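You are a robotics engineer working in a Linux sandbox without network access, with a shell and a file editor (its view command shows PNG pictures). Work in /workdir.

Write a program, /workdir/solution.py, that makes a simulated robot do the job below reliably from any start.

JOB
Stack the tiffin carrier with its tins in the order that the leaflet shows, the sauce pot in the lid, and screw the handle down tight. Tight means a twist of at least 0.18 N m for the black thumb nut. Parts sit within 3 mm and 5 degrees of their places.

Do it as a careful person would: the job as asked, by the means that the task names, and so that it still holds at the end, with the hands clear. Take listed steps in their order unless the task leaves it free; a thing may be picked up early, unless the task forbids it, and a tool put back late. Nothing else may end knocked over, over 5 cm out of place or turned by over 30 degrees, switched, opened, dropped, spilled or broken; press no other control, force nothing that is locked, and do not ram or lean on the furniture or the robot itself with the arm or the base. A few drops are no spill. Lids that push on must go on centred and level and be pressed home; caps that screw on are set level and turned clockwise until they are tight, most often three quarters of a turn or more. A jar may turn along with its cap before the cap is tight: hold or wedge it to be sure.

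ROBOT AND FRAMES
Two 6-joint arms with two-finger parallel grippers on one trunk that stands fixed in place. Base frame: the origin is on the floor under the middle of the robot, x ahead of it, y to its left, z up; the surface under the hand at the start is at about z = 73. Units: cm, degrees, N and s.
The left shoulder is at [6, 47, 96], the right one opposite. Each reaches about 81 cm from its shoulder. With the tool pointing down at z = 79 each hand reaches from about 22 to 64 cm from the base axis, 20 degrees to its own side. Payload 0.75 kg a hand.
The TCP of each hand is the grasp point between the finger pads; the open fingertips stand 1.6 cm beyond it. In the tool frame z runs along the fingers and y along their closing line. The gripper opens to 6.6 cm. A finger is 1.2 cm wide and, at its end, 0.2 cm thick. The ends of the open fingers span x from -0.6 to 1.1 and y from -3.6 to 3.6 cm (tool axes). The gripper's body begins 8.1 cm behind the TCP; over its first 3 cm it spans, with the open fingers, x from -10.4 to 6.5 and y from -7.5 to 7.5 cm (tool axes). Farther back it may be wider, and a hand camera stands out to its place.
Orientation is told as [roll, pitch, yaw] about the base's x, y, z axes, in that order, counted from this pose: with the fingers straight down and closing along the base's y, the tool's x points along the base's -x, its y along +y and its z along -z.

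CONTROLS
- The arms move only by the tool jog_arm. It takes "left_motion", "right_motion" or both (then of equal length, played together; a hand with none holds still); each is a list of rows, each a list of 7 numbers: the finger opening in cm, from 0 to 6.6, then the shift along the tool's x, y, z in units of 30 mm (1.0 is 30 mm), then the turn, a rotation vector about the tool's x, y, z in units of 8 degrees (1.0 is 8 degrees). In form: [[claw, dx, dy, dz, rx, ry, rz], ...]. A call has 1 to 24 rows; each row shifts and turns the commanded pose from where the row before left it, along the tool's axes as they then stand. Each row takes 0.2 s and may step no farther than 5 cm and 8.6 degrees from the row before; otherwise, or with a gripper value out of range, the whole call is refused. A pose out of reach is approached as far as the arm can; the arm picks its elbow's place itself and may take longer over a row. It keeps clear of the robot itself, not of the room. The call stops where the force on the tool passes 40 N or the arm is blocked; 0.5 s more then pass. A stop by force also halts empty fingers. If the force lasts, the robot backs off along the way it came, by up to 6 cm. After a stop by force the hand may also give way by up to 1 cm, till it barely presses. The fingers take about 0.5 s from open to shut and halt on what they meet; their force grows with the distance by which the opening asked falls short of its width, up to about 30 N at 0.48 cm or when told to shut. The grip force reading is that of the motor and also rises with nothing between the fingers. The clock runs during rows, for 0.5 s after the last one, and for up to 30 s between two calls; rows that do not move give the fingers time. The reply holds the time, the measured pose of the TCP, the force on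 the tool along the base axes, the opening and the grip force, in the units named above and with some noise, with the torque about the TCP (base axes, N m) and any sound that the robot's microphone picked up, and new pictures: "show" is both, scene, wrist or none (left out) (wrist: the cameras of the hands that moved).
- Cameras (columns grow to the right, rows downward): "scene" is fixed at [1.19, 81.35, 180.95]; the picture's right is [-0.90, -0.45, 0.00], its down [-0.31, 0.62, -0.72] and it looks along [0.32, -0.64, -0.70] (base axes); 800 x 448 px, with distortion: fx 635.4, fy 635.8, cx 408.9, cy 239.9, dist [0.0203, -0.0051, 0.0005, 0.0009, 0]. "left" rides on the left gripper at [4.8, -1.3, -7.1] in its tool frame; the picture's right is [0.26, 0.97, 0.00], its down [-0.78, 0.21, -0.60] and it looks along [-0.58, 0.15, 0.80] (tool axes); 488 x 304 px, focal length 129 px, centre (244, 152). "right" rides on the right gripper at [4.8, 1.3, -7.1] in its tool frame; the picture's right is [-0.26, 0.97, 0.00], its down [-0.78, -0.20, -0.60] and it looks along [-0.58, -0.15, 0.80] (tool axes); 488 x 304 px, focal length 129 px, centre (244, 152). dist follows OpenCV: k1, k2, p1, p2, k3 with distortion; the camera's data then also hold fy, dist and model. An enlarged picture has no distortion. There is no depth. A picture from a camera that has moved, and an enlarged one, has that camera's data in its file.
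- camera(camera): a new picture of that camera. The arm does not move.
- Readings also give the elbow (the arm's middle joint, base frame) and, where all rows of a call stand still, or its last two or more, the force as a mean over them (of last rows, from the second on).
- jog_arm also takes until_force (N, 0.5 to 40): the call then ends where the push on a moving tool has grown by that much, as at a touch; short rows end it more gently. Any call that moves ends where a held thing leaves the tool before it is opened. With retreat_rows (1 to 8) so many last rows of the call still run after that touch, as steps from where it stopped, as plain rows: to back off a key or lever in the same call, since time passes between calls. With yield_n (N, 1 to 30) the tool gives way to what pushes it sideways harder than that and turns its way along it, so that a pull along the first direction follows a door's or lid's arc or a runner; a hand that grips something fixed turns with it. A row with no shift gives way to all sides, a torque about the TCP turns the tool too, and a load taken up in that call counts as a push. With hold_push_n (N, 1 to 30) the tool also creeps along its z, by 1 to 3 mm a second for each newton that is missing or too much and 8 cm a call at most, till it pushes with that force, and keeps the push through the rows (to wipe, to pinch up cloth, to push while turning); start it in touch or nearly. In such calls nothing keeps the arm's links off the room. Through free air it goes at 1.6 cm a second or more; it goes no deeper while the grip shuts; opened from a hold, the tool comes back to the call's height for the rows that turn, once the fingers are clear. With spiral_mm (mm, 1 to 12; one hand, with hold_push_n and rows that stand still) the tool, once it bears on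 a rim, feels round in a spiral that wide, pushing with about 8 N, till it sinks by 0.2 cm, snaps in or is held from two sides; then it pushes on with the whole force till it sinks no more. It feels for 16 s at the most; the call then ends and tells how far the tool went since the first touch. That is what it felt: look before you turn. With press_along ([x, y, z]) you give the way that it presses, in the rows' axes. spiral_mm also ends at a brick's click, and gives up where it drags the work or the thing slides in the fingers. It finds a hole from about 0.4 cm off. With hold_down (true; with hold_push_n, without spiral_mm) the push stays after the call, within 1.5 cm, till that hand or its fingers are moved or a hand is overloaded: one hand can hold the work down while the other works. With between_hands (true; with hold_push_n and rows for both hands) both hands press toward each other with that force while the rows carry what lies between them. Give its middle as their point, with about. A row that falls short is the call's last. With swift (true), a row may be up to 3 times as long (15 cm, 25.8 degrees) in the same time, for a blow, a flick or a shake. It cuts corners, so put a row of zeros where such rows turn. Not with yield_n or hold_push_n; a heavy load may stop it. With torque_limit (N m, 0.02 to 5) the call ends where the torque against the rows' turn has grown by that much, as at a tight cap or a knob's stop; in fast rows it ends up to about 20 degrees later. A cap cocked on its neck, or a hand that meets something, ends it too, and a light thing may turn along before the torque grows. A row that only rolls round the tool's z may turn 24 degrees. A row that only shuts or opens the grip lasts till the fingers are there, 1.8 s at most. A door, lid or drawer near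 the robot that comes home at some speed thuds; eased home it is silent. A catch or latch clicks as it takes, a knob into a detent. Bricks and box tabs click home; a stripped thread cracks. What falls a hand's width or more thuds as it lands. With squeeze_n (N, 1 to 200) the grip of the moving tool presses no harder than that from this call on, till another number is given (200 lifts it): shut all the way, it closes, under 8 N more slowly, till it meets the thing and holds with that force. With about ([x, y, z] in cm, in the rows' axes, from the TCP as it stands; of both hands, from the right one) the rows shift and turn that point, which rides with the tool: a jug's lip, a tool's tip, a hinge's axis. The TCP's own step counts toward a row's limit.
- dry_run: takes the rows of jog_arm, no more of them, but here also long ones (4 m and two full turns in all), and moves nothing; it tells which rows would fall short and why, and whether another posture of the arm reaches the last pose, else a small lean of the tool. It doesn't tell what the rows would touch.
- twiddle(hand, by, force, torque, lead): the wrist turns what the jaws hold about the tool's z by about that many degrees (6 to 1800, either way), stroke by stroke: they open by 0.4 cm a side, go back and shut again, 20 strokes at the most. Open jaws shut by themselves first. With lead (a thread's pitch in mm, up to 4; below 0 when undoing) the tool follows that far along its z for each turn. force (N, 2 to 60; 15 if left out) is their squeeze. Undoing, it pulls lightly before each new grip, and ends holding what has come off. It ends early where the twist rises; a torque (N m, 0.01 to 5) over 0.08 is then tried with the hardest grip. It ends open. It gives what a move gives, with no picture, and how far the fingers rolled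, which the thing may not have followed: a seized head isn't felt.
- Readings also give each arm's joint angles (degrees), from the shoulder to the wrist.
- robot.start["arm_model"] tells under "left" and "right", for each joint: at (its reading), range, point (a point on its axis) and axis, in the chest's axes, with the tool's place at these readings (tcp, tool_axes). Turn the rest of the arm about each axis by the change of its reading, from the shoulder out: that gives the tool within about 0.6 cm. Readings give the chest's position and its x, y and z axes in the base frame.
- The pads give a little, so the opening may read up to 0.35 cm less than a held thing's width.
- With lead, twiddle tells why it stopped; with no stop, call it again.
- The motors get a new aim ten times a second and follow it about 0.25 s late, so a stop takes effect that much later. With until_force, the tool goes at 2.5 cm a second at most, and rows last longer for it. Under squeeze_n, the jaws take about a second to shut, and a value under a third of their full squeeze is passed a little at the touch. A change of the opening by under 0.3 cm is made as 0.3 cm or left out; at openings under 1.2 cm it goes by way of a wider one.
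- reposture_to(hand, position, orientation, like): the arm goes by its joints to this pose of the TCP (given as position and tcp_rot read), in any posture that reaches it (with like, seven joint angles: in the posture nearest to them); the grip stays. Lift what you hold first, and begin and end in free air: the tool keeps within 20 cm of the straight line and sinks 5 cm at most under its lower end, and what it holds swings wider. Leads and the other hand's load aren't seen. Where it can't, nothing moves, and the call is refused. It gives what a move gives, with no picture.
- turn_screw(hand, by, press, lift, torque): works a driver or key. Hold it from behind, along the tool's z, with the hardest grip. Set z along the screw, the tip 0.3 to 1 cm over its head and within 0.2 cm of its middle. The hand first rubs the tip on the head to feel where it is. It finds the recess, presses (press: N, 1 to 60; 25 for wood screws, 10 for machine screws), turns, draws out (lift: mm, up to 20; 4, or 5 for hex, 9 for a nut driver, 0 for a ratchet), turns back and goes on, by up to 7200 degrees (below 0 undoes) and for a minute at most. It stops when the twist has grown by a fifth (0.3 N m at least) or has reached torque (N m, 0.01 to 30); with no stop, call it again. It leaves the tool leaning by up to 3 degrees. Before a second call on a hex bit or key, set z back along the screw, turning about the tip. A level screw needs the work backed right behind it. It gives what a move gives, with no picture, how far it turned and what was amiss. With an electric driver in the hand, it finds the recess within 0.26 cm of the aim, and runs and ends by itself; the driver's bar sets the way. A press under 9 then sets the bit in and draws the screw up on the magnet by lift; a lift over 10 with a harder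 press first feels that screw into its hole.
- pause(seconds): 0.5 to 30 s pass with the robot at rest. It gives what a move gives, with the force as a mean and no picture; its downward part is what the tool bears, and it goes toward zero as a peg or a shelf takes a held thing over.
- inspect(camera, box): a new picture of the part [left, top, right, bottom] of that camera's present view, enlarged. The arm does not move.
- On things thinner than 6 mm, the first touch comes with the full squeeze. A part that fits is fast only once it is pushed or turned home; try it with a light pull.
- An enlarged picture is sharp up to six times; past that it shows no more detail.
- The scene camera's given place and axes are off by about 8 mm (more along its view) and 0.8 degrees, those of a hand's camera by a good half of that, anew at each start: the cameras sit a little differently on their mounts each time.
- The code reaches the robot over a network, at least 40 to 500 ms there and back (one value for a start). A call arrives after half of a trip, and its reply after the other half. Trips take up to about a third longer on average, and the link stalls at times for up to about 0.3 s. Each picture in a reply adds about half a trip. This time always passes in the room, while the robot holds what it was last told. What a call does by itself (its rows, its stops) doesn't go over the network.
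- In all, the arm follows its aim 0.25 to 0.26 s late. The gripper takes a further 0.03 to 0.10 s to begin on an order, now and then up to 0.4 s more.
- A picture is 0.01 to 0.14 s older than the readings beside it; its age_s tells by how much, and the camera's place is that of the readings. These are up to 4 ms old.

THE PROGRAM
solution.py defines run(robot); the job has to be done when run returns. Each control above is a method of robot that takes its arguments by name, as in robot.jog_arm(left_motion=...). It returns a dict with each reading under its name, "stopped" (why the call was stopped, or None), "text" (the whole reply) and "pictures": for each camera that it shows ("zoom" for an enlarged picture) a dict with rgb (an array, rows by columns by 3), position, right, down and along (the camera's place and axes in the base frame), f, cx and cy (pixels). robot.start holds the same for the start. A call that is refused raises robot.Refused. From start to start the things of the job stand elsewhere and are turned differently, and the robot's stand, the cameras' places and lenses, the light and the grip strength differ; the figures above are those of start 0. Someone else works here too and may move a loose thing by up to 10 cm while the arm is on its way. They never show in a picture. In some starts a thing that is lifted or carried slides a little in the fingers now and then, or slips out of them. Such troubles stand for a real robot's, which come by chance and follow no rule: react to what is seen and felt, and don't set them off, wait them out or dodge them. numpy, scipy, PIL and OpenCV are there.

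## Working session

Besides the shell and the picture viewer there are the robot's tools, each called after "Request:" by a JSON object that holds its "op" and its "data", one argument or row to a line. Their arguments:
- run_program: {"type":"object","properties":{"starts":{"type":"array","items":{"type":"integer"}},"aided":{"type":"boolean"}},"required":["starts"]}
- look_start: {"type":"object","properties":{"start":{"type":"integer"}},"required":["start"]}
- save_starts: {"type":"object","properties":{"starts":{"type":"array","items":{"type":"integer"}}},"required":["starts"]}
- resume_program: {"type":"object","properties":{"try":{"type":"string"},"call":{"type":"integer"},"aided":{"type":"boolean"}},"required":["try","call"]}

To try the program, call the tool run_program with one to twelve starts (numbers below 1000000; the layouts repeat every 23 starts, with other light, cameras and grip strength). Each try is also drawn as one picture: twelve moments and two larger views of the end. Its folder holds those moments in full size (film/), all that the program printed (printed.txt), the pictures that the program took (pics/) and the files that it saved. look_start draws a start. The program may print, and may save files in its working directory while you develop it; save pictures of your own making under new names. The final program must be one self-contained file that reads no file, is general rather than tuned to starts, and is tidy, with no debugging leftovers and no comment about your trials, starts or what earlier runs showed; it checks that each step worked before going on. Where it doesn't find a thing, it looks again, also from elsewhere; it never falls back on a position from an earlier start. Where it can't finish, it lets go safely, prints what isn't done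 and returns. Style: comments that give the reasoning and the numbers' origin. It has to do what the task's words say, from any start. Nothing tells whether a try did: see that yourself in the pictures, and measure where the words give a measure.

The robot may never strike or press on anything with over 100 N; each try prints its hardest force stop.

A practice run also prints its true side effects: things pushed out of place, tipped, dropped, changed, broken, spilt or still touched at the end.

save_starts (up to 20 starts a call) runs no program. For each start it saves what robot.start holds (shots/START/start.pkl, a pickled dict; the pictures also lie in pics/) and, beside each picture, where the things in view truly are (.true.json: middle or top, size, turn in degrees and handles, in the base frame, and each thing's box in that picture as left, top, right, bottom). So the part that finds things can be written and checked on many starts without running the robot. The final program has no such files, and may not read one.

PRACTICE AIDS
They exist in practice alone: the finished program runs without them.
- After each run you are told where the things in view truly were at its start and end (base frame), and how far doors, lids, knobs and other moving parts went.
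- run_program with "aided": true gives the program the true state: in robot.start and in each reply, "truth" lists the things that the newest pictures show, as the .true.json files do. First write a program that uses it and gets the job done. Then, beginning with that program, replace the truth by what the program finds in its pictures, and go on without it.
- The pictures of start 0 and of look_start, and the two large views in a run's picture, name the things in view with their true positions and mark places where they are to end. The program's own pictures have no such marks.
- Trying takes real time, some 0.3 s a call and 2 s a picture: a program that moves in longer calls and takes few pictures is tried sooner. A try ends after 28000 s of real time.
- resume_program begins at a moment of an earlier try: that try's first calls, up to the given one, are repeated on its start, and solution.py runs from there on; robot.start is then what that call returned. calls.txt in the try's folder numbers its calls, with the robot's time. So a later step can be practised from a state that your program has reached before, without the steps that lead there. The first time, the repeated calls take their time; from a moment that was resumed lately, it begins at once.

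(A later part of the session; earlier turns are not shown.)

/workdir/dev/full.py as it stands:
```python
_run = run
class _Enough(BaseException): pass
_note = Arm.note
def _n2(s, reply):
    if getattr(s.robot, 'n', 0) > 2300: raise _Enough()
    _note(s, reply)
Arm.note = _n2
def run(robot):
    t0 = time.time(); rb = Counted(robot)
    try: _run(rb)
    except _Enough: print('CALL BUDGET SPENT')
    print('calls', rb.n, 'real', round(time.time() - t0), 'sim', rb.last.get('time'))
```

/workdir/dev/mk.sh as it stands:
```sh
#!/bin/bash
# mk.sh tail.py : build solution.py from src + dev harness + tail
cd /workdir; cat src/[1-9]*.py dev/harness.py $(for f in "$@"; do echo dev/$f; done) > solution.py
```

```bash
cd /workdir; cat src/9c_worker.py src/9d_fitter.py
```

```text
# ---------------------------------------------------------------------------
# Taking things and putting them down
# ---------------------------------------------------------------------------

EMPTY = .12     # shut fingers that read less hold nothing: the thinnest hold is a tin's wall
GENTLE, FIRM = 10, 200      # N: a third of the full squeeze for the pot's thin plastic, and no limit


class Worker(Scout):
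    def pick(self, arm, thing, grasp):
        """Takes a thing. False if it turns out to stand elsewhere, so that the grasp must be chosen anew."""
        self.make_way(arm, thing.pose)
        arm.claw = OPEN
        self.travel(arm, shift(z=ABOVE) @ thing.pose @ grasp.pose)
        if not self.still_suits(arm, thing, grasp):
            return False
        arm.claw = grasp.opening
        arm.settle(shift(z=2.5) @ thing.pose @ grasp.pose, .3, 2)
        if not self.still_suits(arm, thing, grasp):
            return False
        thing.home = thing.pose
        self.close_on(arm, thing, grasp)
        arm.settle(shift(z=3) @ arm.tool, .5, 2, .5)
        self.track(thing, arm.picture())
        return True

    def still_suits(self, arm, thing, grasp):
        return self.confirm(thing, arm.picture()) and merit(arm, thing.pose, grasp, Room(self.world, thing)) is not None

    def close_on(self, arm, thing, grasp):
        goal = thing.pose @ grasp.pose
        arm.settle(shift(z=1) @ goal, .2, 3)
        arm.settle(goal, step=.5)
        debug("at", thing.name, arm.miss(goal), arm.force)
        arm.grip(0, squeeze_n=GENTLE if thing.kind == "pot" else FIRM)
        debug("shut", arm.gap, grasp.width, arm.miss(goal))
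        if not grasp.width - .45 < arm.gap < grasp.width + .3 or arm.gap < EMPTY:
            self.withdraw(arm, grasp.opening)
            raise Trouble(f"the fingers missed the {thing.name}")
        thing.grasp = grasp
        thing.place = Place(inv(arm.tool) @ thing.pose, HELD, arm)

    def make_way(self, arm, pose):
        """Parks the other hand if it is near where this one is to work."""
        if apart(self.other(arm).tool, pose) < 30:
            self.park(self.other(arm))

    def withdraw(self, arm, opening, height=ABOVE):
        """Opens and rises. A leaning finger may be under what it held, so it first backs out."""
        arm.grip(opening)
        if leaning(arm.tool):
            arm.move(arm.tool @ shift(z=-2), .5)
        arm.move(shift(z=height) @ arm.tool)

    def put(self, arm, place):
        thing = self.load(arm)
        self.make_way(arm, place)
        self.travel(arm, shift(z=2.5) @ place @ inv(thing.place.pose))
        with contextlib.suppress(Lost):     # what has swung far swings back as it touches down
            self.track(thing, arm.picture())
        goal = place @ inv(thing.place.pose)
        arm.settle(shift(z=.8) @ goal, .3, 3)
        arm.settle(goal, .2, 2, .3)
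        debug("put", thing.name, arm.miss(goal), arm.force)
        self.stand(thing, thing.pose)
        self.withdraw(arm, thing.grasp.opening)
        arm.grip(OPEN)
        self.confirm(thing, arm.picture())

    def relocate(self, thing, wanted, added=(), turning=False):
        """Moves a thing, which may be in a hand already, to a place that is `wanted`. False if there is no way to."""
        plan = plan_move(self.world, thing, wanted, added, turning)
        if plan:
            arm, grasp, place = plan
            debug("relocate", thing.name, arm.name, pp(place), grasp.cost, turning)
            if thing.place.hand or self.pick(arm, thing, grasp):
                self.put(arm, place)
        return bool(plan)

    def put_back(self, thing):
        """Sets a held thing down on a free place of the board, or else where it came from."""
        if not self.relocate(thing, lambda place, room: best_merit(self.right, thing, place, room, True) or -3):
            self.put(thing.place.hand, thing.home)

    def fetch(self, thing):
        """Gets a thing upright into the right hand, held so that it can go onto the carrier."""
        arm = self.right
        if thing not in self.world.things:
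            self.seek(thing)
        useful, any_grasp = (functools.partial(best_merit, arm, thing, useful=flag) for flag in (True, False))
        for _ in range(12):
            if self.load(arm) is thing:
                return
            room, toppled = Room(self.world, thing), posture(thing.kind, thing.pose) != UPRIGHT
            options = ranked(arm, thing, thing.pose, room, useful=True)
            if options and not toppled:
                self.pick(arm, thing, options[0][1])
            elif not (toppled and self.relocate(thing, useful, turning=True) or self.relocate(thing, useful)):
                # Second best is a place from which the right hand can move it on.
                if ranked(arm, thing, thing.pose, room) or not self.relocate(thing, any_grasp):
                    break
        raise Trouble(f"the {thing.name} could not be taken")

# ---------------------------------------------------------------------------
# Fitting the parts. The right hand does it; the left one's camera watches from the side.
# ---------------------------------------------------------------------------

# pose: where a part ends, in the frame's axes. leads: its points that have to find their way in,
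# which are its holes' lower ends or the middle of its underside. entry: how far above its end they do.
Seat = collections.namedtuple("Seat", "pose leads entry")
BASE_HEIGHT = .8


def seats(order):
    """The parts' names and seats, in the order in which they go on."""
    def on_rods(z, hole):
        return Seat(shift(z=z), RODS + hole * UP, ROD_TOP - z - hole)

    lid, middle = BASE_HEIGHT + 4 * TIN_HEIGHT, np.zeros((1, 3))
    handle, nuts = lid + .8, lid + 1.2      # on the lid's ears, and on the handle's
    plan = {f"{colour} tin": on_rods(BASE_HEIGHT + i * TIN_HEIGHT, 2.28) for i, colour in enumerate(order)}
    plan |= {"lid": on_rods(lid, .13), "pot": Seat(shift(z=lid + .5), middle, 1.1), "handle": on_rods(handle, 0)}
    return plan | {f"nut {i + 1}": Seat(shift(x, 0, nuts), middle, ROD_TOP - nuts) for i, x in enumerate(RODS[:, 0])}


SHOVED = np.array([.5, .5, .1, 2, 2, 3])        # the carrier's doubts while a part bears on its rods
LET_GO = np.array([.3, .3, .3, 3, 3, 10])       # how far a part may settle as the fingers open
BINDING = 14    # N: the joints' friction changes a force reading by up to 10
WATCH = 37      # degrees between the line of the rods and the left camera's view, away from the right arm
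FULL_CARRIER = (Cylinder(5.6, 0, 15), Block((-8.5, 8.5), (-1.1, 1.1), (0, ROD_TOP)))


def camera_at(arm, eye, target):
    """The tool's pose that puts its camera at `eye`, with `target` 22 degrees off its axis, away from the fingers."""
    along = (target - eye) / np.linalg.norm(target - eye)
    down = UP - along * along[2]        # the camera hangs below the hand, so its picture is upside down
    down /= np.linalg.norm(down)
    pose = shift(*eye)
    pose[:3, :3] = np.c_[np.cross(down, along), down, along]
    return pose @ turn_x(-22) @ inv(arm.mount)


def crowds(thing, pose, carrier):
    """Whether a thing at `pose` is too near the carrier for a hand to get at it.

    The hand's body is 6.5 cm deep on its slimmest side; a tin can be taken by its far wall.
    """
    x, y, _ = carry(inv(carrier) @ pose, skin(thing.solids)).T
    gap = min(np.hypot(x, y).min() - 5.6, np.hypot((np.abs(x) - ROD_X).clip(0), y).min() - 1.1)
    return gap < (1.8 if thing.kind == "tin" else 6.5)


class Fitter(Worker):
    def __init__(self, robot):
        super().__init__(robot)
        self.seat, self.fitted = {}, []

    def loose(self):
        return [thing for thing in self.world.things if thing not in (self.frame, self.world.board)]

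    def in_reach(self, pose):
        """With the tool upright over a rod, the right arm is all but straight at 55 cm."""
        spans = reach(self.right, carry(pose, RODS))
        return spans.max() < 55 and spans.min() > 36 and np.ptp(spans) < 7 and tilt(pose) < 2

    def work_places(self):
        """Places for the frame where the right hand gets at both rods, the least crowded first."""
        arm = self.right
        points = spots(self.world, 6.5, 1.)
        points = points[np.abs(reach(arm, points) - 46) < 5.5]
        places = [shift(*point) @ turn_z(np.arctan2(*(point - arm.shoulder)[1::-1]) / RAD + 80) for point in points]

        def cost(place):
            # At y = -16 the left camera gets near enough, and the strip that both hands reach stays free.
            return (10 * sum(crowds(thing, thing.pose, place) for thing in self.loose())
                    + .2 * apart(place, self.frame.pose) + max(abs(place[1, 3] + 16), 2) ** 2 / 4)

        return [place @ turn_z(angle) for place in sorted(places, key=cost)[:40] for angle in (0, 180)]

    def set_up(self):
        """Brings the frame within reach, after clearing a place for it."""
        arm, frame = self.right, self.frame
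        for _ in range(8):
            if self.in_reach(frame.pose):
                return
            room = Room(self.world, frame)
            picks = ranked(arm, frame, frame.pose, room)
            plan = next(((grasp, place) for place in self.work_places() for _, grasp in picks
                         if min(arm.ease(shift(z=z) @ place @ grasp.pose) for z in (0, ABOVE)) > 5
                         and abs(arm.joints(place @ grasp.pose)[5] - arm.joints(frame.pose @ grasp.pose)[5]) < 90), None)
            if not plan:
                raise Trouble("the frame is out of reach")
            grasp, place = plan
            debug("work place", pp(place), grasp.cost)
            then = Room(self.world, *self.world.things, added=[(FULL_CARRIER, place)])
            blockers = [thing for thing in self.loose() if crowds(thing, thing.pose, place) or (
                apart(thing.pose, place) < 20 and not any(ranked(a, thing, thing.pose, then) for a in self.arms))]
            if blockers:
                self.clear(blockers[0], place)
            elif self.pick(arm, frame, grasp):
                self.put(arm, place)
        raise Trouble("the frame could not be brought within reach")

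    def clear(self, thing, carrier):
        """Moves a thing away from the carrier's place, if possible to where it can be taken for fitting."""
        def wanted(place, room):
            if not crowds(thing, place, carrier):
                return best_merit(self.right, thing, place, room, True) or -3

        if not self.relocate(thing, wanted, [(FULL_CARRIER, carrier)]):
            raise Trouble(f"the {thing.name} can't be moved out of the way")

    def watch(self):
        """Brings the left camera to where it sees the rod that the right hand hides from its own."""
        arm, top = self.left, carry(self.frame.pose, [0, 0, ROD_TOP])
        line = heading(self.frame.pose) % 180
        views = (camera_at(arm, top + carry(turn_z(line - WATCH - aside) @ turn_y(-above), [far, 0, 0]), top - 5 * UP)
                 for far in (27, 31, 35) for aside in (0, 10, -10, 20, -20) for above in (15, 25))
        view = next((view for view in views if arm.ease(view) > 5), None)
        if view is None:
            raise Trouble("the left camera can't be brought to the carrier")
        if np.linalg.norm(arm.miss(view)[:3]) > 4:
            arm.claw = OPEN
            self.travel(arm, view)

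    def facing(self, thing):
        """A held part's seat, turned the way that suits the right hand and the left camera."""
        seat = self.seat[thing.name]

        def worth(angle):
            tool = self.frame.pose @ seat.pose @ turn_z(angle) @ shift(z=seat.entry) @ inv(thing.place.pose)
            # The fingers should be beside a round part as the left camera sees it, not before it.
            hiding = abs(tool[:3, 1] @ carry(turn_z(heading(self.frame.pose) - WATCH), [1, 0, 0]))
            roll = self.right.joints(tool)[5]
            return min(self.right.ease(tool), 30) - 10 * hiding - abs(roll + 30) / 30

        angle = max(range(0, 360, 180 if len(seat.leads) == 2 else 10), key=worth)
        return seat._replace(pose=seat.pose @ turn_z(angle))

    def offsets(self, thing, seat):
        """Where a part's leads are, counted from where they end."""
        return carry(inv(self.frame.pose @ seat.pose) @ thing.pose, seat.leads) - seat.leads

    def over(self, thing, seat, height):
        """The tool's pose that holds a part level at some height over its seat."""
        return upright(self.frame.pose @ seat.pose @ shift(z=height)) @ inv(thing.place.pose)

    def look(self, touched):
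        """Measures the carrier with both cameras, and returns the left and the right picture.

        The cameras and the carrier get new places: it is the one thing against the other that counts here.
        """
        if apart(self.left.tool, self.frame.pose) > 30:
            self.watch()
        for arm in self.arms:
            arm.stance = Place(arm.stance.pose, BENT, guess=shift())
        self.frame.place = Place(self.frame.pose, SHOVED if touched else FLAT, guess=levelled(self.frame.pose))
        pictures = [arm.picture() for arm in self.arms]
        for doubts, least in (((.6, .3), .5), ((1.2, .4), .35)):
            matches = self.world.refine(pictures, [self.frame], doubts, least)
            debug("look", np.array(matches))
            if len(matches) == 2:
                return pictures
        raise Lost(self.frame)

    def observe(self, thing, seat, touched, zoomed):
        """Measures a part against the carrier, and returns its offsets."""
        world, frame = self.world, self.frame
        side, own = pictures = self.look(touched)
        zooms = self.close_ups(side, thing.pose, seat)
        if thing.place.hand:
            self.track(thing, own, zooms)
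        else:
            thing.place = Place(world.explore(pictures + zooms, thing, thing.pose, LET_GO, None, 3000), HELD)
        matches = world.refine(pictures, [thing], (.6, .3), .4)
        debug("whole", np.array(matches), pp(frame.pose), (self.offsets(thing, seat) - seat.entry * UP).ravel() * 10)
        if zoomed:
            matches = world.refine(zooms + self.close_ups(own, thing.pose, seat), [thing, frame], (.2, .1), .3)
            debug("zooms", np.array(matches), pp(frame.pose), (self.offsets(thing, seat) - seat.entry * UP).ravel() * 10, tilt(thing.pose))
        if np.mean(matches or 0) < .45:
            raise Lost(thing)
        return self.offsets(thing, seat)

    def close_ups(self, whole, pose, seat):
        """Enlarged pictures of a part's ears, as far as the fingers don't hide them, or of all of a small part."""
        if len(seat.leads) == 1:
            targets = [(carry(pose, [0, 0, 1.2]), 3.4)]
        else:
            targets = [(ear, 2.5) for ear in carry(pose, seat.leads)
                       if whole.shows(carry(inv(whole.camera()), [ear]))[0]]
        return [zoom for target in targets if (zoom := whole.arm.zoom(whole, *target))]

    def check_hold(self, thing, seat):
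        """The hand makes up for a slide in its fingers, as long as that doesn't bring it against the rods."""
        arm, tool = self.right, self.over(thing, seat, 0)
        room = gap_to(arm.blocks(), tool, carry(self.frame.pose, skin(self.frame.solids[:2])))
        swing = tilt(thing.grasp.pose @ thing.place.pose)
        debug("hold", room, swing, arm.ease(tool))
        if room < .8 or swing > (8 if thing.kind == "nut" else 15) or arm.ease(tool) < -3:
            raise Trouble(f"the {thing.name} has slid too far in the fingers")

    def line_up(self, thing, seat):
        """Brings a held part's leads to 7 mm over their entries. A hole is 0.7 mm wider all round than a rod."""
        arm = self.right
        arm.settle(self.over(thing, seat, seat.entry + 1.5), .3, 3)
        self.observe(thing, seat, touched=False, zoomed=False)
        self.check_hold(thing, seat)
        arm.settle(self.over(thing, seat, seat.entry + .7), .2)
        self.observe(thing, seat, touched=False, zoomed=True)
        worst = arm.trim(self.over(thing, seat, seat.entry + .7), carry(thing.place.pose, seat.leads), .035)
        debug("trimmed", worst, (self.offsets(thing, seat) - seat.entry * UP).ravel() * 10)

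    def approach(self, thing):
        seat = self.seat[thing.name] = self.facing(thing)
        self.travel(self.right, self.over(thing, seat, seat.entry + 3.5))
        self.watch()
        self.confirm(self.frame, self.left.picture())
        return seat

    def thread(self, thing, seat):
        """Gets a part's holes onto both rods, or the pot into its ring."""
        arm = self.right
        for _ in range(5):
            self.line_up(thing, seat)
            # The shoulder alone lowers the hand by a centimetre; the other joints stick where they are.
            arm.nudge([0, 1.3, 0, 0, 0, 0])
            height = self.offsets(thing, seat)[:, 2].min()
            debug("plunged", (self.offsets(thing, seat) - seat.entry * UP).ravel() * 10)
            if thing.kind == "nut":     # a turn there and back helps it off the tip's shoulder
                roll = arm.joints(arm.aim)[5]
                arm.roll(min(roll + 70, STROKE), 13)
                arm.roll(roll, 13)
                height = self.offsets(thing, seat)[:, 2].min()
            arm.move(shift(z=max(seat.entry - 1.2, .3) - height) @ arm.tool, .3)
            offsets = self.observe(thing, seat, touched=True, zoomed=True)
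            if offsets[:, 2].max() < seat.entry - .45 and np.abs(offsets[:, :2]).max() < .5:
                return
            arm.move(shift(z=seat.entry + 1 - offsets[:, 2].min()) @ arm.tool, .5)
        raise Trouble(f"the {thing.name} would not go on")

    def slide_down(self, thing, seat, bottom):
        """Slides a threaded part down to a height over its seat. Where it binds, it is eased back and measured anew."""
        arm = self.right
        for _ in range(4):
            self.frame.place = Place(levelled(self.frame.pose), FLAT)
            with contextlib.suppress(Stopped):
                for height in np.arange(bottom, self.offsets(thing, seat)[:, 2].min() - .5, 2.)[::-1]:
                    arm.move(self.over(thing, seat, height), .4, until_force=BINDING)
                return
            debug("binds", arm.reply["stopped"], arm.force, self.offsets(thing, seat).ravel() * 10)
            arm.move(shift(z=.6) @ arm.tool, .3)
            self.observe(thing, seat, touched=True, zoomed=True)
        raise Trouble(f"the {thing.name} binds on the rods")

    def lower(self, thing, seat):
        """Takes a threaded part to its seat and lets go."""
        arm = self.right
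        self.slide_down(thing, seat, .7)
        if seat.entry > 4:      # after a long way down, what is known of the hand's place is stale
            self.observe(thing, seat, touched=True, zoomed=False)
        with contextlib.suppress(Stopped):
            arm.settle(self.over(thing, seat, -.05), .15, 2, .3, until_force=BINDING)
        debug("seated", arm.reply["stopped"], self.offsets(thing, seat).ravel() * 10, arm.force)
        thing.place = Place(thing.pose, HELD)
        arm.grip(thing.grasp.opening)
        arm.move(shift(z=3) @ arm.tool, .5)

    def sits(self, thing, seat):
        """Whether a part is well within the job's 3 mm and 5 degrees. It can't sink below its seat."""
        offsets = self.offsets(thing, seat)
        x, y, z = offsets.mean(0)
        debug("sits", thing.name, offsets.ravel() * 10, tilt(thing.pose))
        return z < .2 and np.hypot(x, y) < .25 and tilt(thing.pose) < 4 and np.abs(offsets).max() < .7

    def join(self, thing):
        """Makes a part that sits in its place one with the carrier."""
        self.world.things.remove(thing)
        self.fitted.append(thing)
        self.reshape()
        self.frame.match = .55      # the parts have play on the rods, which the carrier's one shape leaves out
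        if thing.kind in ("tin", "lid"):
            self.frame.top = *thing.top[:2], self.seat[thing.name].pose

    def detach(self, thing):
        """Makes a part of the carrier a thing of its own again."""
        thing.place = Place(self.frame.pose @ self.seat[thing.name].pose, HELD)
        self.world.things.append(thing)
        self.fitted.remove(thing)
        self.reshape()

    def reshape(self):
        self.frame.solids = tuple(SHAPES["frame"] + [solid.moved(*self.seat[part.name].pose[[0, 2], 3])
                                                     for part in self.fitted for solid in part.solids])

    def on_carrier(self, thing):
        return (thing in self.world.things and apart(thing.pose, self.frame.pose) < ROD_X + 1
                and BOARD_TOP + .5 < thing.pose[2, 3] < BOARD_TOP + ROD_TOP + 2)
```

```bash
cd /workdir; cat src/9e_nuts.py src/9f_job.py; cat dev/harness.py
```

```text
# ---------------------------------------------------------------------------
# Screwing the handle down. The lid rocks on the top tin's rim, so a nut that is
# tightened alone tips it: both are first run down till they touch, then tightened.
# ---------------------------------------------------------------------------

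ON_ROD = np.array([.3, .3, .3, .05, .05, .05])      # a nut's doubts once the rod holds it upright
STROKE, PITCH = 150., .1        # the last joint rolls from minus to plus this much; the thread is M6 x 1
THREAD = .65    # a nut's thread takes hold this far above the handle
HOP = np.array([.1, .1, .3, 20, 6, 8])      # how far the handle may swing about the ear that is under a nut
FINGERTIPS = .95    # above a nut's underside: on its body, and 1 cm clear of the handle's grip all round
SLACK = .08     # the first nut stops this far above the handle; the second goes on till it is snug
SNUG = .15      # N m: well over the 0.05 that a free nut takes
ENOUGH = .21    # N m: the 0.18 asked for, and the 0.03 by which a reading strays
TIGHT = .26     # N m: as far beyond that as the carrier stands without turning along


class Screwer(Fitter):
    def gauge(self, nut, seat):
        """How far a nut on its rod is above the handle."""
        world = self.world
        side, own = self.look(touched=False)
        zooms = self.close_ups(side, nut.pose, seat)
        poses = [self.frame.pose @ seat.pose @ shift(z=height) for height in np.arange(0, seat.entry, .4)]
        fits = [fit for pose in poses for zoom in zooms if (fit := world.fit(zoom, nut, .4, pose))]
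        best = max(fits, key=lambda fit: fit.match, default=None)
        if not best or best.match < .55:
            raise Lost(nut)
        match, pose = best.match, upright(best.picture.camera() @ best.found)
        nut.place = Place(pose, ON_ROD)
        matches = world.refine(zooms + self.close_ups(own, pose, seat), [nut, self.frame], (.2, .1), .3)
        debug("gauge", match, np.array(matches), pp(self.frame.pose), self.offsets(nut, seat)[0] * 10)
        return self.offsets(nut, seat)[0, 2]

    def over_nut(self, pose, height=0.):
        """The upright tool, turned as it is now, with its fingers round a nut or some way above."""
        level = turn_z(heading(self.right.tool @ DOWN)) @ DOWN
        return shift(*pose[:3, 3] + (FINGERTIPS + 1.6 + height) * UP) @ level

    def take_nut(self, pose):
        arm, goal = self.right, self.over_nut(pose)
        arm.claw = 3.8
        arm.settle(shift(z=1.5) @ goal, .2, 3)
        arm.settle(goal, .12, 3, .5)
        arm.trim(goal, [[0, 0, 1.]], .05, 4)
        debug("take nut", arm.miss(goal), arm.force)
        arm.grip(0, squeeze_n=FIRM)
        if not 2.2 < arm.gap < 2.9:
            raise Trouble("the fingers missed a nut on its rod")

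    def let_go_of_nut(self):
        """Open fingers would catch on the handle's grip as the wrist winds back, so they rise above it."""
        self.withdraw(self.right, 3.4, 3)

    def handle_stayed(self):
        """As a nut slips onto its rod, the light handle may hop, and come down leaning or beside the other rod."""
        handle, seat = self.part["handle"], self.seat["handle"]
        self.detach(handle)
        pictures = self.look(touched=False)
        first_ear = shift(*carry(inv(seat.pose), RODS[0])[:2], .2)
        handle.place = Place(self.world.explore(pictures, handle, handle.pose, HOP, first_ear, 10000), HELD)
        self.observe(handle, seat, touched=False, zoomed=True)
        if self.sits(handle, seat):
            self.join(handle)
        return handle in self.fitted

    def run_down(self, nut, seat):
        """Turns a threaded nut down to the handle. It slides freely to about 6 mm above it.

        A gauging is good to half a millimetre and the lead of a stroke is exact, so each
        of the last few gaugings, less the lead since, is a vote on the nut's height.
        """
        arm, votes = self.right, np.zeros(0)
        slack = SLACK if nut.name == "nut 1" else -SLACK
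        for _ in range(16):
            arm.roll(-STROKE)
            votes = np.r_[votes[-4:], self.gauge(nut, seat)]
            height = np.median(votes)
            if height < slack + .02:
                return
            self.take_nut(nut.pose)
            turn = min(360 * (height - slack) / PITCH, 2 * STROKE)
            free = arm.roll(turn - STROKE, 13, torque_limit=SNUG)
            votes -= (arm.joints(arm.read)[5] + STROKE) / 360 * PITCH
            debug("stroke", arm.reply["stopped"], arm.joints(arm.read)[5], arm.reply["right_ft_torque"], arm.force, votes * 10)
            self.let_go_of_nut()
            if (turn < 2 * STROKE) if free else (height < .3):
                return
        raise Trouble(f"{nut.name} does not run down its rod")

    def screw_on(self, nut, seat):
        """Takes a nut that is on its rod down to the handle, unless the handle has to be seen to first."""
        if nut.place.hand:
            self.slide_down(nut, seat, .8)
            nut.place = Place(upright(nut.pose), ON_ROD)
            self.let_go_of_nut()
        self.travel(self.right, self.over_nut(nut.pose, 3))
        if self.handle_stayed():
            self.run_down(nut, seat)
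            self.join(nut)

    def take_off(self, nut):
        """Undoes a nut and puts it back on the board."""
        arm, seat = self.right, self.seat[nut.name]
        self.travel(arm, self.over_nut(nut.pose, 3))
        arm.roll(STROKE)
        # A turn more than is needed: a nut that still held would lift the carrier.
        for _ in range(int(max(THREAD - self.gauge(nut, seat), 0) / PITCH * 180 / STROKE) + 2):
            if arm.claw == 0:
                self.let_go_of_nut()
                arm.roll(STROKE)
                self.gauge(nut, seat)
            self.take_nut(nut.pose)
            arm.roll(-STROKE, 13)
        arm.roll(0, 13)
        nut.place = Place(inv(arm.tool) @ nut.pose, HELD, arm)
        for _ in range(5):
            arm.move(shift(z=.5) @ arm.tool, .2, until_force=BINDING)
            debug("pull", arm.force)
        self.track(nut, arm.picture())
        self.put_back(nut)

    def twist(self, turn):
        """Turns the wrist a little, and reads its twist at rest."""
        self.right.send([self.right.aim @ turn_z(turn)] * 4)
        return self.right.reply["right_ft_torque"][2]

    def stroke(self, drag):
        """Turns a nut in small steps, and returns the twist reached. Single readings stray, so two make one.

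        The stroke ends early where the twist stays high without rising, as when the carrier turns along.
        """
        arm, twists, best = self.right, [0.], 0.
        while arm.joints(arm.aim)[5] < STROKE and best < TIGHT and np.sum(np.greater(twists, ENOUGH)) < 8:
            twists.append(self.twist(8 if twists[-1] < .1 else 4) - drag)
            best = max(best, np.mean(twists[-2:]))
        debug("twists", drag, np.array(twists), arm.force, arm.gap)
        self.twist(-2)      # unwinds the wrist, so that it doesn't jump as the fingers open
        return best

    def tighten(self, seat):
        """Tightens a nut that is near the handle, and returns the twist that it has borne."""
        arm, frame = self.right, self.frame
        arm.claw = 3.8
        self.travel(arm, self.over_nut(frame.pose @ seat.pose, 3.5))
        self.watch()
        self.confirm(frame, self.left.picture())
        for _ in range(8):
            arm.roll(-STROKE)
            drag = np.mean([self.twist(2) for _ in range(4)])       # the wrist's own friction, in the air
            zooms = [zoom for whole in self.look(False) for zoom in self.close_ups(whole, frame.pose @ seat.pose, seat)]
            self.world.refine(zooms, [frame], (.2, .1), .3)
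            debug("tighten", pp(frame.pose))
            self.take_nut(frame.pose @ seat.pose)
            twist = self.stroke(drag)
            self.let_go_of_nut()
            stayed = self.confirm(frame, self.left.picture())
            if twist >= (TIGHT if stayed else ENOUGH):
                return twist
        raise Trouble("a nut does not come tight")


# ---------------------------------------------------------------------------
# The job: its steps in order, and what is done when one of them goes wrong
# ---------------------------------------------------------------------------

class Job(Screwer):
    def __init__(self, robot):
        super().__init__(robot)
        self.troubles = (Trouble, robot.Refused)
        self.missing = []       # things that are not where they were believed to be
        self.finished = False

    def do(self):
        self.persist(self.survey)
        self.seat = seats(self.persist(self.read_leaflet))
        for _ in range(2 * len(self.seat)):     # a part may have to be fitted anew
            if self.unfitted():
                self.persist(self.fit_next)
                save(self, "installed " + " ".join(part.name for part in self.fitted[-1:]))
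        if self.unfitted():
            raise Trouble("the parts keep coming out of place")
        # Tightening one nut rocks the lid and may ease the other, so the first is tried again at the end.
        twists = {name: self.persist(self.tighten, self.seat[name]) for name in ("nut 2", "nut 1", "nut 2")}
        self.finished = True
        print("The carrier is stacked; its nuts have borne", " and ".join(f"{t:.2f}" for t in twists.values()), "N m.")

    def unfitted(self):
        return [self.part[name] for name in self.seat if self.part[name] not in self.fitted]

    def fit_next(self):
        """Takes the next part to its seat, from the table or from where it has stuck on the carrier."""
        thing = self.unfitted()[0]
        if not self.on_carrier(thing):
            if not self.fitted:     # only the bare frame is light enough to be carried by a rod
                self.set_up()
            self.clear_rods(thing)
            self.fetch(thing)
            self.thread(thing, self.approach(thing))
        (self.screw_on if thing.kind == "nut" else self.bed)(thing, self.seat[thing.name])

    def bed(self, thing, seat):
        """Gets a part that is on the carrier to sit."""
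        arm = self.right
        for _ in range(4):
            if thing.place.hand:
                self.lower(thing, seat)
            offsets = self.observe(thing, seat, touched=False, zoomed=True)
            if self.sits(thing, seat):
                return self.join(thing)
            guided = thing.kind != "pot" and np.abs(offsets[:, :2]).max() < .6      # by the rods
            if not guided and self.clear_rods(thing):
                continue
            arm.claw = thing.grasp.opening
            self.travel(arm, shift(z=3) @ thing.pose @ thing.grasp.pose)
            self.close_on(arm, thing, thing.grasp)
            if not guided:
                arm.move(shift(z=seat.entry + 1.5 - offsets[:, 2].min()) @ arm.tool, .3, until_force=BINDING)
                self.thread(thing, seat)
        raise Trouble(f"the {thing.name} does not sit in its place")

    def clear_rods(self, thing):
        """Takes off the nuts that would keep a part from going on. True if there were any."""
        nuts = [nut for nut in self.part.values()
                if nut.kind == "nut" != thing.kind and (nut in self.fitted or self.on_carrier(nut))]
        for nut in nuts:
            if nut in self.fitted:
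                self.detach(nut)
            self.take_off(nut)
        return bool(nuts)

    def persist(self, step, *arguments):
        """Tries a step several times, with the hands emptied and the scene looked over in between."""
        for attempt in range(6):
            try:
                if attempt:
                    self.empty_hands()
                    self.find_missing()
                return step(*arguments)
            except self.troubles as trouble:
                print("Trouble:", trouble)
                debug("TROUBLE", traceback.format_exc())
                if isinstance(trouble, Lost) and trouble.thing not in self.missing:
                    self.missing.append(trouble.thing)
        raise Trouble("six tries at one step have failed")

    def empty_hands(self):
        """Puts back what a hand still holds; a hand that holds nothing opens and rises."""
        for arm in self.arms:
            thing = self.load(arm)
            if thing:
                arm.grip(0)
            if thing and arm.gap > EMPTY:
                clear = BOARD_TOP + ROD_TOP + 2 - thing.pose[2, 3] if self.on_carrier(thing) else 0
                arm.move(shift(z=max(clear, 2)) @ arm.tool, .5)
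                self.put_back(thing)
                continue
            if thing:
                thing.place = Place(thing.pose, LOOSE)
                self.missing += [thing] * (thing not in self.missing)
            self.withdraw(arm, min(max(arm.gap + 1, arm.claw), OPEN), 3)

    def find_missing(self):
        for thing in sorted(self.missing, key=lambda thing: thing is not self.frame):
            if thing is self.frame or not (self.on_carrier(thing) and self.caught(thing)):
                self.seek(thing)
            self.missing.remove(thing)

    def caught(self, thing):
        """Whether the carrier has caught a part that left the hand over it; if so, the part gets its place there."""
        seat = self.seat[thing.name]
        self.watch()
        view = self.left.zoom(self.look(touched=False)[0], carry(self.frame.pose, [0, 0, 11]), 12)
        poses = [self.frame.pose @ seat.pose @ shift(z=height) for height in np.arange(0, seat.entry, .4)]
        fits = [fit for pose in poses if view and (fit := self.world.fit(view, thing, .4, pose))]
        best = max(fits, key=lambda fit: fit.match, default=None)
        debug("caught", best and best.match)
        if best and best.match > .6:
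            thing.place = Place(view.camera() @ best.found, HELD)
            return True
        return False

    def leave(self):
        """Ends with both hands empty and far from the work, as far as that can be done safely."""
        if not self.finished:
            with contextlib.suppress(*self.troubles):
                self.empty_hands()
            parts = self.unfitted() if self.seat else [part for part in self.part.values() if part is not self.frame]
            print("Not done:", *(f"fitting the {part.name}," for part in parts), "tightening the nuts.")
        for arm in self.arms[::-1]:
            with contextlib.suppress(*self.troubles):
                if self.world.things[1:]:
                    self.park(arm)


def run(robot):
    job = Job(robot)
    try:
        job.do()
    except Trouble as trouble:
        print("Giving up:", trouble)
    job.leave()
import pickle, time, sys, os, glob, traceback
np.set_printoptions(precision=2, suppress=True, linewidth=200, legacy="1.25")
class Counted:
    def __init__(s, robot, n=0): s.r, s.n, s.start, s.Refused, s.last = robot, n, robot.start, robot.Refused, robot.start
    def __getattr__(s, k):
        f = getattr(s.r, k)
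        def call(**a):
            s.last = f(**a); s.n += 1
            if k in ('camera', 'inspect'):
                os.makedirs('rep', exist_ok=True)
                for name, p in s.last['pictures'].items():
                    cv2.imwrite('rep/%04d_%s.png' % (s.n, name), p['rgb'][:, :, ::-1]); pickle.dump({q: v for q, v in p.items() if q != 'rgb'}, open('rep/%04d_%s.pkl' % (s.n, name), 'wb'))
            else: open('moves.txt', 'a').write('%d %s %s\n' % (s.n, k, s.last['text'].replace('\n', ' | ')))
            return s.last
        return call
class _P(pickle.Pickler):
    def persistent_id(s, o):
        if isinstance(o, Counted): return 'robot'
        if isinstance(o, type) and o.__name__ in globals() and globals()[o.__name__] is o and o.__module__ == Counted.__module__: return 'c:' + o.__name__
        if isinstance(o, dict) and 'pictures' in o: return 'reply'
        if o is Grasp: return 'c:Grasp'
        if _rb[0] and o is _rb[0].Refused: return 'refused'
def save(job, tag='', extra=None, name='state'):
    rb = job.arms[0].robot; os.makedirs('rep', exist_ok=True)
    with open(f'rep/{name}_{rb.n}.pkl', 'wb') as f: _P(f).dump((job, extra))
    if tag: debug('SAVED', tag)
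def load(robot, path, cls=None, extra=False):
    rb = Counted(robot, int(path.split('_')[-1][:-4])) if hasattr(robot, 'Refused') else robot
    class U(pickle.Unpickler):
        def persistent_load(s, p): return rb if p == 'robot' else getattr(robot, 'Refused', KeyError) if p == 'refused' else getattr(robot, 'start', {}) if p == 'reply' else globals().get(p[2:], Job)
    job, e = U(open(path, 'rb')).load()
    if cls: job.__class__ = cls
    return (job, e) if extra else job
def resume(robot, run, n, cls=None): return load(robot, glob.glob(f'/workdir/runs/{run}*/rep/state_{n}.pkl')[0], cls)
LOG = [None]
def debug(*a): print(NOW(), *[round(float(x), 2) if isinstance(x, (float, np.floating)) else x for x in a], file=LOG[0], flush=True)
_rb = [None]
def NOW(): return '[%s]' % (_rb[0].n if _rb[0] else '')
_init = Counted.__init__
def _i2(s, *a): _init(s, *a); _rb[0] = s
Counted.__init__ = _i2
def pp(T): return '%s h%.1f t%.1f' % (T[:3, 3], heading(T), tilt(T))
#ONLINE
LOG[0] = open('log.txt', 'a')
def _wrap(cls, name):
    f = getattr(cls, name)
    def g(self, *a, **k):
        save(self, '', (a, k), name)
        return f(self, *a, **k)
    setattr(cls, name, g)
for _n in ("observe", "pick", "gauge", "examine", "seek"):
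    for _c in (Scout, Worker, Fitter, Screwer, Job):
        if _n in _c.__dict__: _wrap(_c, _n)
```

```bash
cd /workdir; bash dev/mk.sh util.py full.py; python -m py_compile solution.py && echo ok; for s in 100 102 104 108 109 113 101 114; do echo $s $((s%23)); done
```

```text
ok
100 8
102 10
104 12
108 16
109 17
113 21
101 9
114 22
```

Request:
{"op": "run_program", "data": {
  "starts": [100,102,104,108,109,113,101,114]
}}

```text
start 100: the program ran to its end; ended at 1308 s after 1002 calls; force stops 0; side effects: none; picture: runs/043_start100/film.png
truly, at the start (base frame, cm): green enamel tin middle [30.9, -12.1, 75.6], turned -112.0 degrees; red enamel tin middle [53.5, 14.2, 75.6], turned -90.0 degrees; white enamel tin middle [50.5, -30.6, 75.6], turned 43.0 degrees; yellow enamel tin middle [38.0, 14.2, 75.6], turned -90.0 degrees; carrier lid middle [51.6, 37.0, 74.6], turned -23.0 degrees; orange sauce pot middle [27.6, 9.0, 75.1], turned -14.0 degrees; carrier handle middle [37.4, -52.2, 76.1], turned -143.0 degrees; black thumb nut middle [25.7, -31.5, 74.3], turned -90.0 degrees; black thumb nut middle [53.5, -48.4, 74.8], turned -32.0 degrees; blue prep board middle [44.5, -6.3, 73.4], turned -90.0 degrees; carrier frame middle [47.5, -6.3, 83.0], turned -90.0 degrees
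truly, at the end (base frame, cm): green enamel tin middle [44.2, -15.0, 76.3], turned -57.0 degrees; red enamel tin middle [44.2, -14.8, 79.9], turned -57.0 degrees; white enamel tin middle [44.3, -14.9, 83.5], turned -57.0 degrees; yellow enamel tin middle [44.3, -14.9, 87.1], turned -57.0 degrees; carrier lid middle [44.2, -14.9, 89.7], turned 123.0 degrees; orange sauce pot middle [44.2, -14.9, 90.7], turned -3.0 degrees; carrier handle middle [44.2, -14.8, 92.3], turned -57.0 degrees; black thumb nut middle [48.2, -21.1, 91.2], turned 154.0 degrees; black thumb nut middle [40.2, -8.7, 91.2], turned -108.0 degrees
Trouble: the red tin is not where it was
The carrier is stacked; its nuts have borne 0.33 and 0.26 N m.
calls 1002 real 2079 sim 1307.9

start 102: the program ran to its end; ended at 2016 s after 1641 calls; force stops 0; side effects: none; picture: runs/043_start102/film.png
truly, at the start (base frame, cm): green enamel tin middle [48.0, -26.8, 75.6], turned -90.0 degrees; red enamel tin middle [61.0, 15.2, 75.6], turned -89.0 degrees; white enamel tin middle [63.5, -26.8, 75.6], turned -90.0 degrees; yellow enamel tin middle [43.1, 16.4, 75.6], turned -52.0 degrees; carrier lid middle [62.4, 37.9, 74.6], turned -13.0 degrees; orange sauce pot middle [38.6, 32.5, 75.1], turned -111.0 degrees; carrier handle middle [57.9, -47.1, 76.1], turned -103.0 degrees; black thumb nut middle [68.4, -47.0, 74.8], turned -25.0 degrees; black thumb nut middle [35.0, -41.4, 74.3], turned 90.0 degrees; blue prep board middle [54.5, -6.3, 73.4], turned -90.0 degrees; carrier frame middle [57.5, -6.3, 83.0], turned -90.0 degrees
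truly, at the end (base frame, cm): green enamel tin middle [46.6, -15.3, 76.3], turned -59.0 degrees; red enamel tin middle [46.7, -15.2, 79.9], turned -59.0 degrees; white enamel tin middle [46.7, -15.3, 83.5], turned -59.0 degrees; yellow enamel tin middle [46.7, -15.3, 87.1], turned -59.0 degrees; carrier lid middle [46.6, -15.3, 89.7], turned -59.0 degrees; orange sauce pot middle [46.6, -15.2, 90.7], turned -121.0 degrees; carrier handle middle [46.6, -15.2, 92.3], turned 121.0 degrees; black thumb nut middle [42.8, -8.9, 91.2], turned 84.0 degrees; black thumb nut middle [50.4, -21.6, 91.2], turned -132.0 degrees
Trouble: the handle would not go on
Trouble: the handle would not go on
Trouble: the right arm stopped: stopped in row 4 (right hand): the held thing left the tool; the commanded pose is now the measured one
The carrier is stacked; its nuts have borne 0.29 and 0.28 N m.
calls 1641 real 2949 sim 2016.1

start 104: the program ran to its end; ended at 1075 s after 807 calls; force stops 1, the hardest at 53 N; side effects: none; picture: runs/043_start104/film.png
truly, at the start (base frame, cm): green enamel tin middle [40.3, -30.2, 75.6], turned 83.0 degrees; red enamel tin middle [58.5, 14.2, 75.6], turned -90.0 degrees; white enamel tin middle [56.3, -44.8, 75.6], turned 89.0 degrees; yellow enamel tin middle [40.5, 15.5, 75.6], turned -172.0 degrees; carrier lid middle [53.3, 34.1, 74.6], turned 116.0 degrees; orange sauce pot middle [33.2, 35.6, 75.1], turned 89.0 degrees; carrier handle middle [40.7, -53.1, 74.0], turned 1.0 degrees; black thumb nut middle [35.7, -10.9, 74.8], turned 37.0 degrees; black thumb nut middle [62.4, -21.2, 74.8], turned 149.0 degrees; blue prep board middle [49.5, -6.3, 73.4], turned -90.0 degrees; carrier frame middle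 [52.5, -6.3, 83.0], turned -90.0 degrees
truly, at the end (base frame, cm): green enamel tin middle [48.1, -17.4, 76.4], turned 116.0 degrees; red enamel tin middle [47.9, -17.5, 80.0], turned -64.0 degrees; white enamel tin middle [48.0, -17.5, 83.6], turned 116.0 degrees; yellow enamel tin middle [48.0, -17.5, 87.2], turned 116.0 degrees; carrier lid middle [48.0, -17.5, 89.8], turned -63.0 degrees; orange sauce pot middle [48.1, -17.5, 90.7], turned 70.0 degrees; carrier handle middle [48.9, -17.1, 92.6], turned 116.0 degrees; black thumb nut middle [35.7, -10.9, 74.8], turned 37.0 degrees; black thumb nut middle [35.4, -27.3, 74.8], turned -177.0 degrees
Trouble: the right arm stopped: stopped in row 5 (right hand): the force on the tool passed its limit at 53 N (the readings are from after the stop); the commanded pose is now the measured one
Trouble: the handle is not where it was
Trouble: the handle could not be taken
Trouble: the handle could not be taken
Trouble: the handle could not be taken
Trouble: the handle could not be taken
Giving up: six tries at one step have failed
Not done: fitting the handle, fitting the nut 1, fitting the nut 2, tightening the nuts.
calls 807 real 1448 sim 1075.2

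start 108: the simulator could not run this start; take another

start 109: the program ran to its end; ended at 1679 s after 1292 calls; force stops 0; side effects: none; picture: runs/043_start109/film.png
truly, at the start (base frame, cm): green enamel tin middle [33.0, -31.8, 75.6], turned -90.0 degrees; red enamel tin middle [48.5, 9.2, 75.6], turned -90.0 degrees; white enamel tin middle [48.5, -31.8, 75.6], turned -90.0 degrees; yellow enamel tin middle [33.0, 9.2, 75.6], turned -90.0 degrees; carrier lid middle [37.8, 29.4, 74.6], turned 149.0 degrees; orange sauce pot middle [23.0, 4.2, 75.1], turned 42.0 degrees; carrier handle middle [28.2, -46.7, 76.4], turned -20.0 degrees; black thumb nut middle [33.7, -57.2, 74.0], turned -83.0 degrees; carrier frame middle [42.5, -11.3, 83.0], turned -90.0 degrees; blue prep board middle [39.5, -11.3, 73.4], turned -90.0 degrees; tiffin leaflet middle [70.9, -14.8, 86.3], turned -92.0 degrees
truly, at the end (base frame, cm): green enamel tin middle [42.6, -13.9, 76.3], turned 121.0 degrees; red enamel tin middle [42.6, -14.0, 79.9], turned -59.0 degrees; white enamel tin middle [42.6, -13.9, 83.5], turned 121.0 degrees; yellow enamel tin middle [42.6, -13.8, 87.1], turned 121.0 degrees; carrier lid middle [42.6, -13.9, 89.7], turned 121.0 degrees; orange sauce pot middle [42.5, -13.9, 90.7], turned -55.0 degrees; carrier handle middle [42.6, -13.8, 92.3], turned 121.0 degrees; black thumb nut middle [46.4, -20.2, 91.2], turned -30.0 degrees; black thumb nut middle [38.8, -7.6, 91.2], turned -170.0 degrees
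Trouble: the red tin has slid too far in the fingers
Trouble: the red tin has slid too far in the fingers
The carrier is stacked; its nuts have borne 0.31 and 0.26 N m.
calls 1292 real 2517 sim 1679.0

start 113: the program ran to its end; ended at 1026 s after 652 calls; force stops 0; side effects: none; picture: runs/043_start113/film.png
truly, at the start (base frame, cm): green enamel tin middle [31.9, -19.3, 75.6], turned 101.0 degrees; red enamel tin middle [53.5, 14.2, 75.6], turned -90.0 degrees; white enamel tin middle [55.9, -43.7, 75.6], turned 131.0 degrees; yellow enamel tin middle [38.0, 14.2, 75.6], turned -90.0 degrees; carrier lid middle [45.5, 34.6, 74.6], turned 154.0 degrees; orange sauce pot middle [30.8, 38.7, 74.9], turned -169.0 degrees; carrier handle middle [34.8, -44.8, 76.4], turned 8.0 degrees; black thumb nut middle [31.5, -38.0, 74.8], turned -122.0 degrees; black thumb nut middle [35.2, -54.0, 74.0], turned 14.0 degrees; blue prep board middle [44.5, -6.3, 73.4], turned -90.0 degrees; carrier frame middle [47.5, -6.3, 83.0], turned -90.0 degrees
truly, at the end (base frame, cm): green enamel tin middle [44.9, -13.6, 76.4], turned -59.0 degrees; red enamel tin middle [44.9, -13.5, 80.0], turned -59.0 degrees; white enamel tin middle [44.8, -13.5, 83.6], turned 121.0 degrees; yellow enamel tin middle [44.9, -13.5, 87.2], turned -59.0 degrees; carrier lid middle [44.9, -13.5, 89.8], turned -59.0 degrees; orange sauce pot middle [44.9, -13.5, 90.7], turned 171.0 degrees; carrier handle middle [41.6, -15.7, 90.2], turned 119.0 degrees; black thumb nut middle [30.7, -5.5, 74.8], turned -61.0 degrees; black thumb nut middle [35.2, -54.0, 74.0], turned 14.0 degrees
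Trouble: the handle is not where it was
Trouble: the handle could not be taken
Trouble: the handle could not be taken
Trouble: the handle could not be taken
Trouble: the handle could not be taken
Trouble: the handle could not be taken
Giving up: six tries at one step have failed
Not done: fitting the handle, fitting the nut 1, fitting the nut 2, tightening the nuts.
calls 652 real 1337 sim 1026.1

start 101: the program ran to its end; ended at 1316 s after 930 calls; force stops 0; side effects: none; picture: runs/043_start101/film.png
truly, at the start (base frame, cm): green enamel tin middle [34.4, -26.8, 75.6], turned -94.0 degrees; red enamel tin middle [53.5, 14.2, 75.6], turned -90.0 degrees; white enamel tin middle [43.7, -51.1, 75.5], turned 1.0 degrees; yellow enamel tin middle [33.3, -1.1, 75.6], turned 96.0 degrees; carrier lid middle [46.5, 35.2, 74.6], turned 100.0 degrees; orange sauce pot middle [30.4, 29.1, 75.1], turned 98.0 degrees; carrier handle middle [51.3, -34.5, 76.4], turned 73.0 degrees; black thumb nut middle [44.2, -30.1, 74.8], turned 21.0 degrees; black thumb nut middle [31.3, -51.2, 74.1], turned 26.0 degrees; blue prep board middle [44.5, -6.3, 73.4], turned -90.0 degrees; carrier frame middle [47.5, -6.3, 83.0], turned -90.0 degrees
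truly, at the end (base frame, cm): green enamel tin middle [42.9, -15.6, 76.3], turned -59.0 degrees; red enamel tin middle [42.8, -15.6, 79.9], turned -59.0 degrees; white enamel tin middle [42.8, -15.6, 83.5], turned 121.0 degrees; yellow enamel tin middle [42.8, -15.6, 87.1], turned 121.0 degrees; carrier lid middle [42.9, -15.6, 89.7], turned -59.0 degrees; orange sauce pot middle [42.8, -15.5, 90.7], turned 0.0 degrees; carrier handle middle [42.9, -15.5, 92.3], turned 121.0 degrees; black thumb nut middle [46.7, -21.9, 91.2], turned -71.0 degrees; black thumb nut middle [39.1, -9.2, 91.2], turned -64.0 degrees
The carrier is stacked; its nuts have borne 0.38 and 0.27 N m.
calls 930 real 1934 sim 1315.8

start 114: the program ran to its end; ended at 1424 s after 961 calls; force stops 0; side effects: none; picture: runs/043_start114/film.png
truly, at the start (base frame, cm): green enamel tin middle [33.1, -31.2, 75.6], turned 88.0 degrees; red enamel tin middle [53.5, 14.2, 75.6], turned -90.0 degrees; white enamel tin middle [53.5, -26.8, 75.6], turned -90.0 degrees; yellow enamel tin middle [33.0, 11.4, 75.6], turned 104.0 degrees; carrier lid middle [51.3, 34.4, 74.6], turned 86.0 degrees; orange sauce pot middle [30.1, 35.8, 75.1], turned 52.0 degrees; carrier handle middle [49.3, -43.1, 76.4], turned -161.0 degrees; black thumb nut middle [44.8, -51.8, 74.0], turned 81.0 degrees; black thumb nut middle [50.8, -52.2, 74.0], turned 86.0 degrees; carrier frame middle [47.5, -6.3, 83.0], turned -90.0 degrees; blue prep board middle [44.5, -6.3, 73.4], turned -90.0 degrees
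truly, at the end (base frame, cm): green enamel tin middle [43.8, -14.0, 76.3], turned -58.0 degrees; red enamel tin middle [43.8, -14.0, 79.9], turned -58.0 degrees; white enamel tin middle [43.7, -14.0, 83.5], turned 122.0 degrees; yellow enamel tin middle [43.7, -13.9, 87.1], turned 122.0 degrees; carrier lid middle [43.7, -14.0, 89.7], turned -58.0 degrees; orange sauce pot middle [43.6, -13.9, 90.7], turned 6.0 degrees; carrier handle middle [43.7, -14.0, 92.3], turned -58.0 degrees; black thumb nut middle [47.6, -20.2, 91.2], turned -116.0 degrees; black thumb nut middle [39.8, -7.7, 91.2], turned -46.0 degrees
Trouble: the left arm stopped: stopped in row 7 (left hand): the held thing left the tool; the commanded pose is now the measured one
The carrier is stacked; its nuts have borne 0.29 and 0.27 N m.
calls 961 real 2042 sim 1423.9
```

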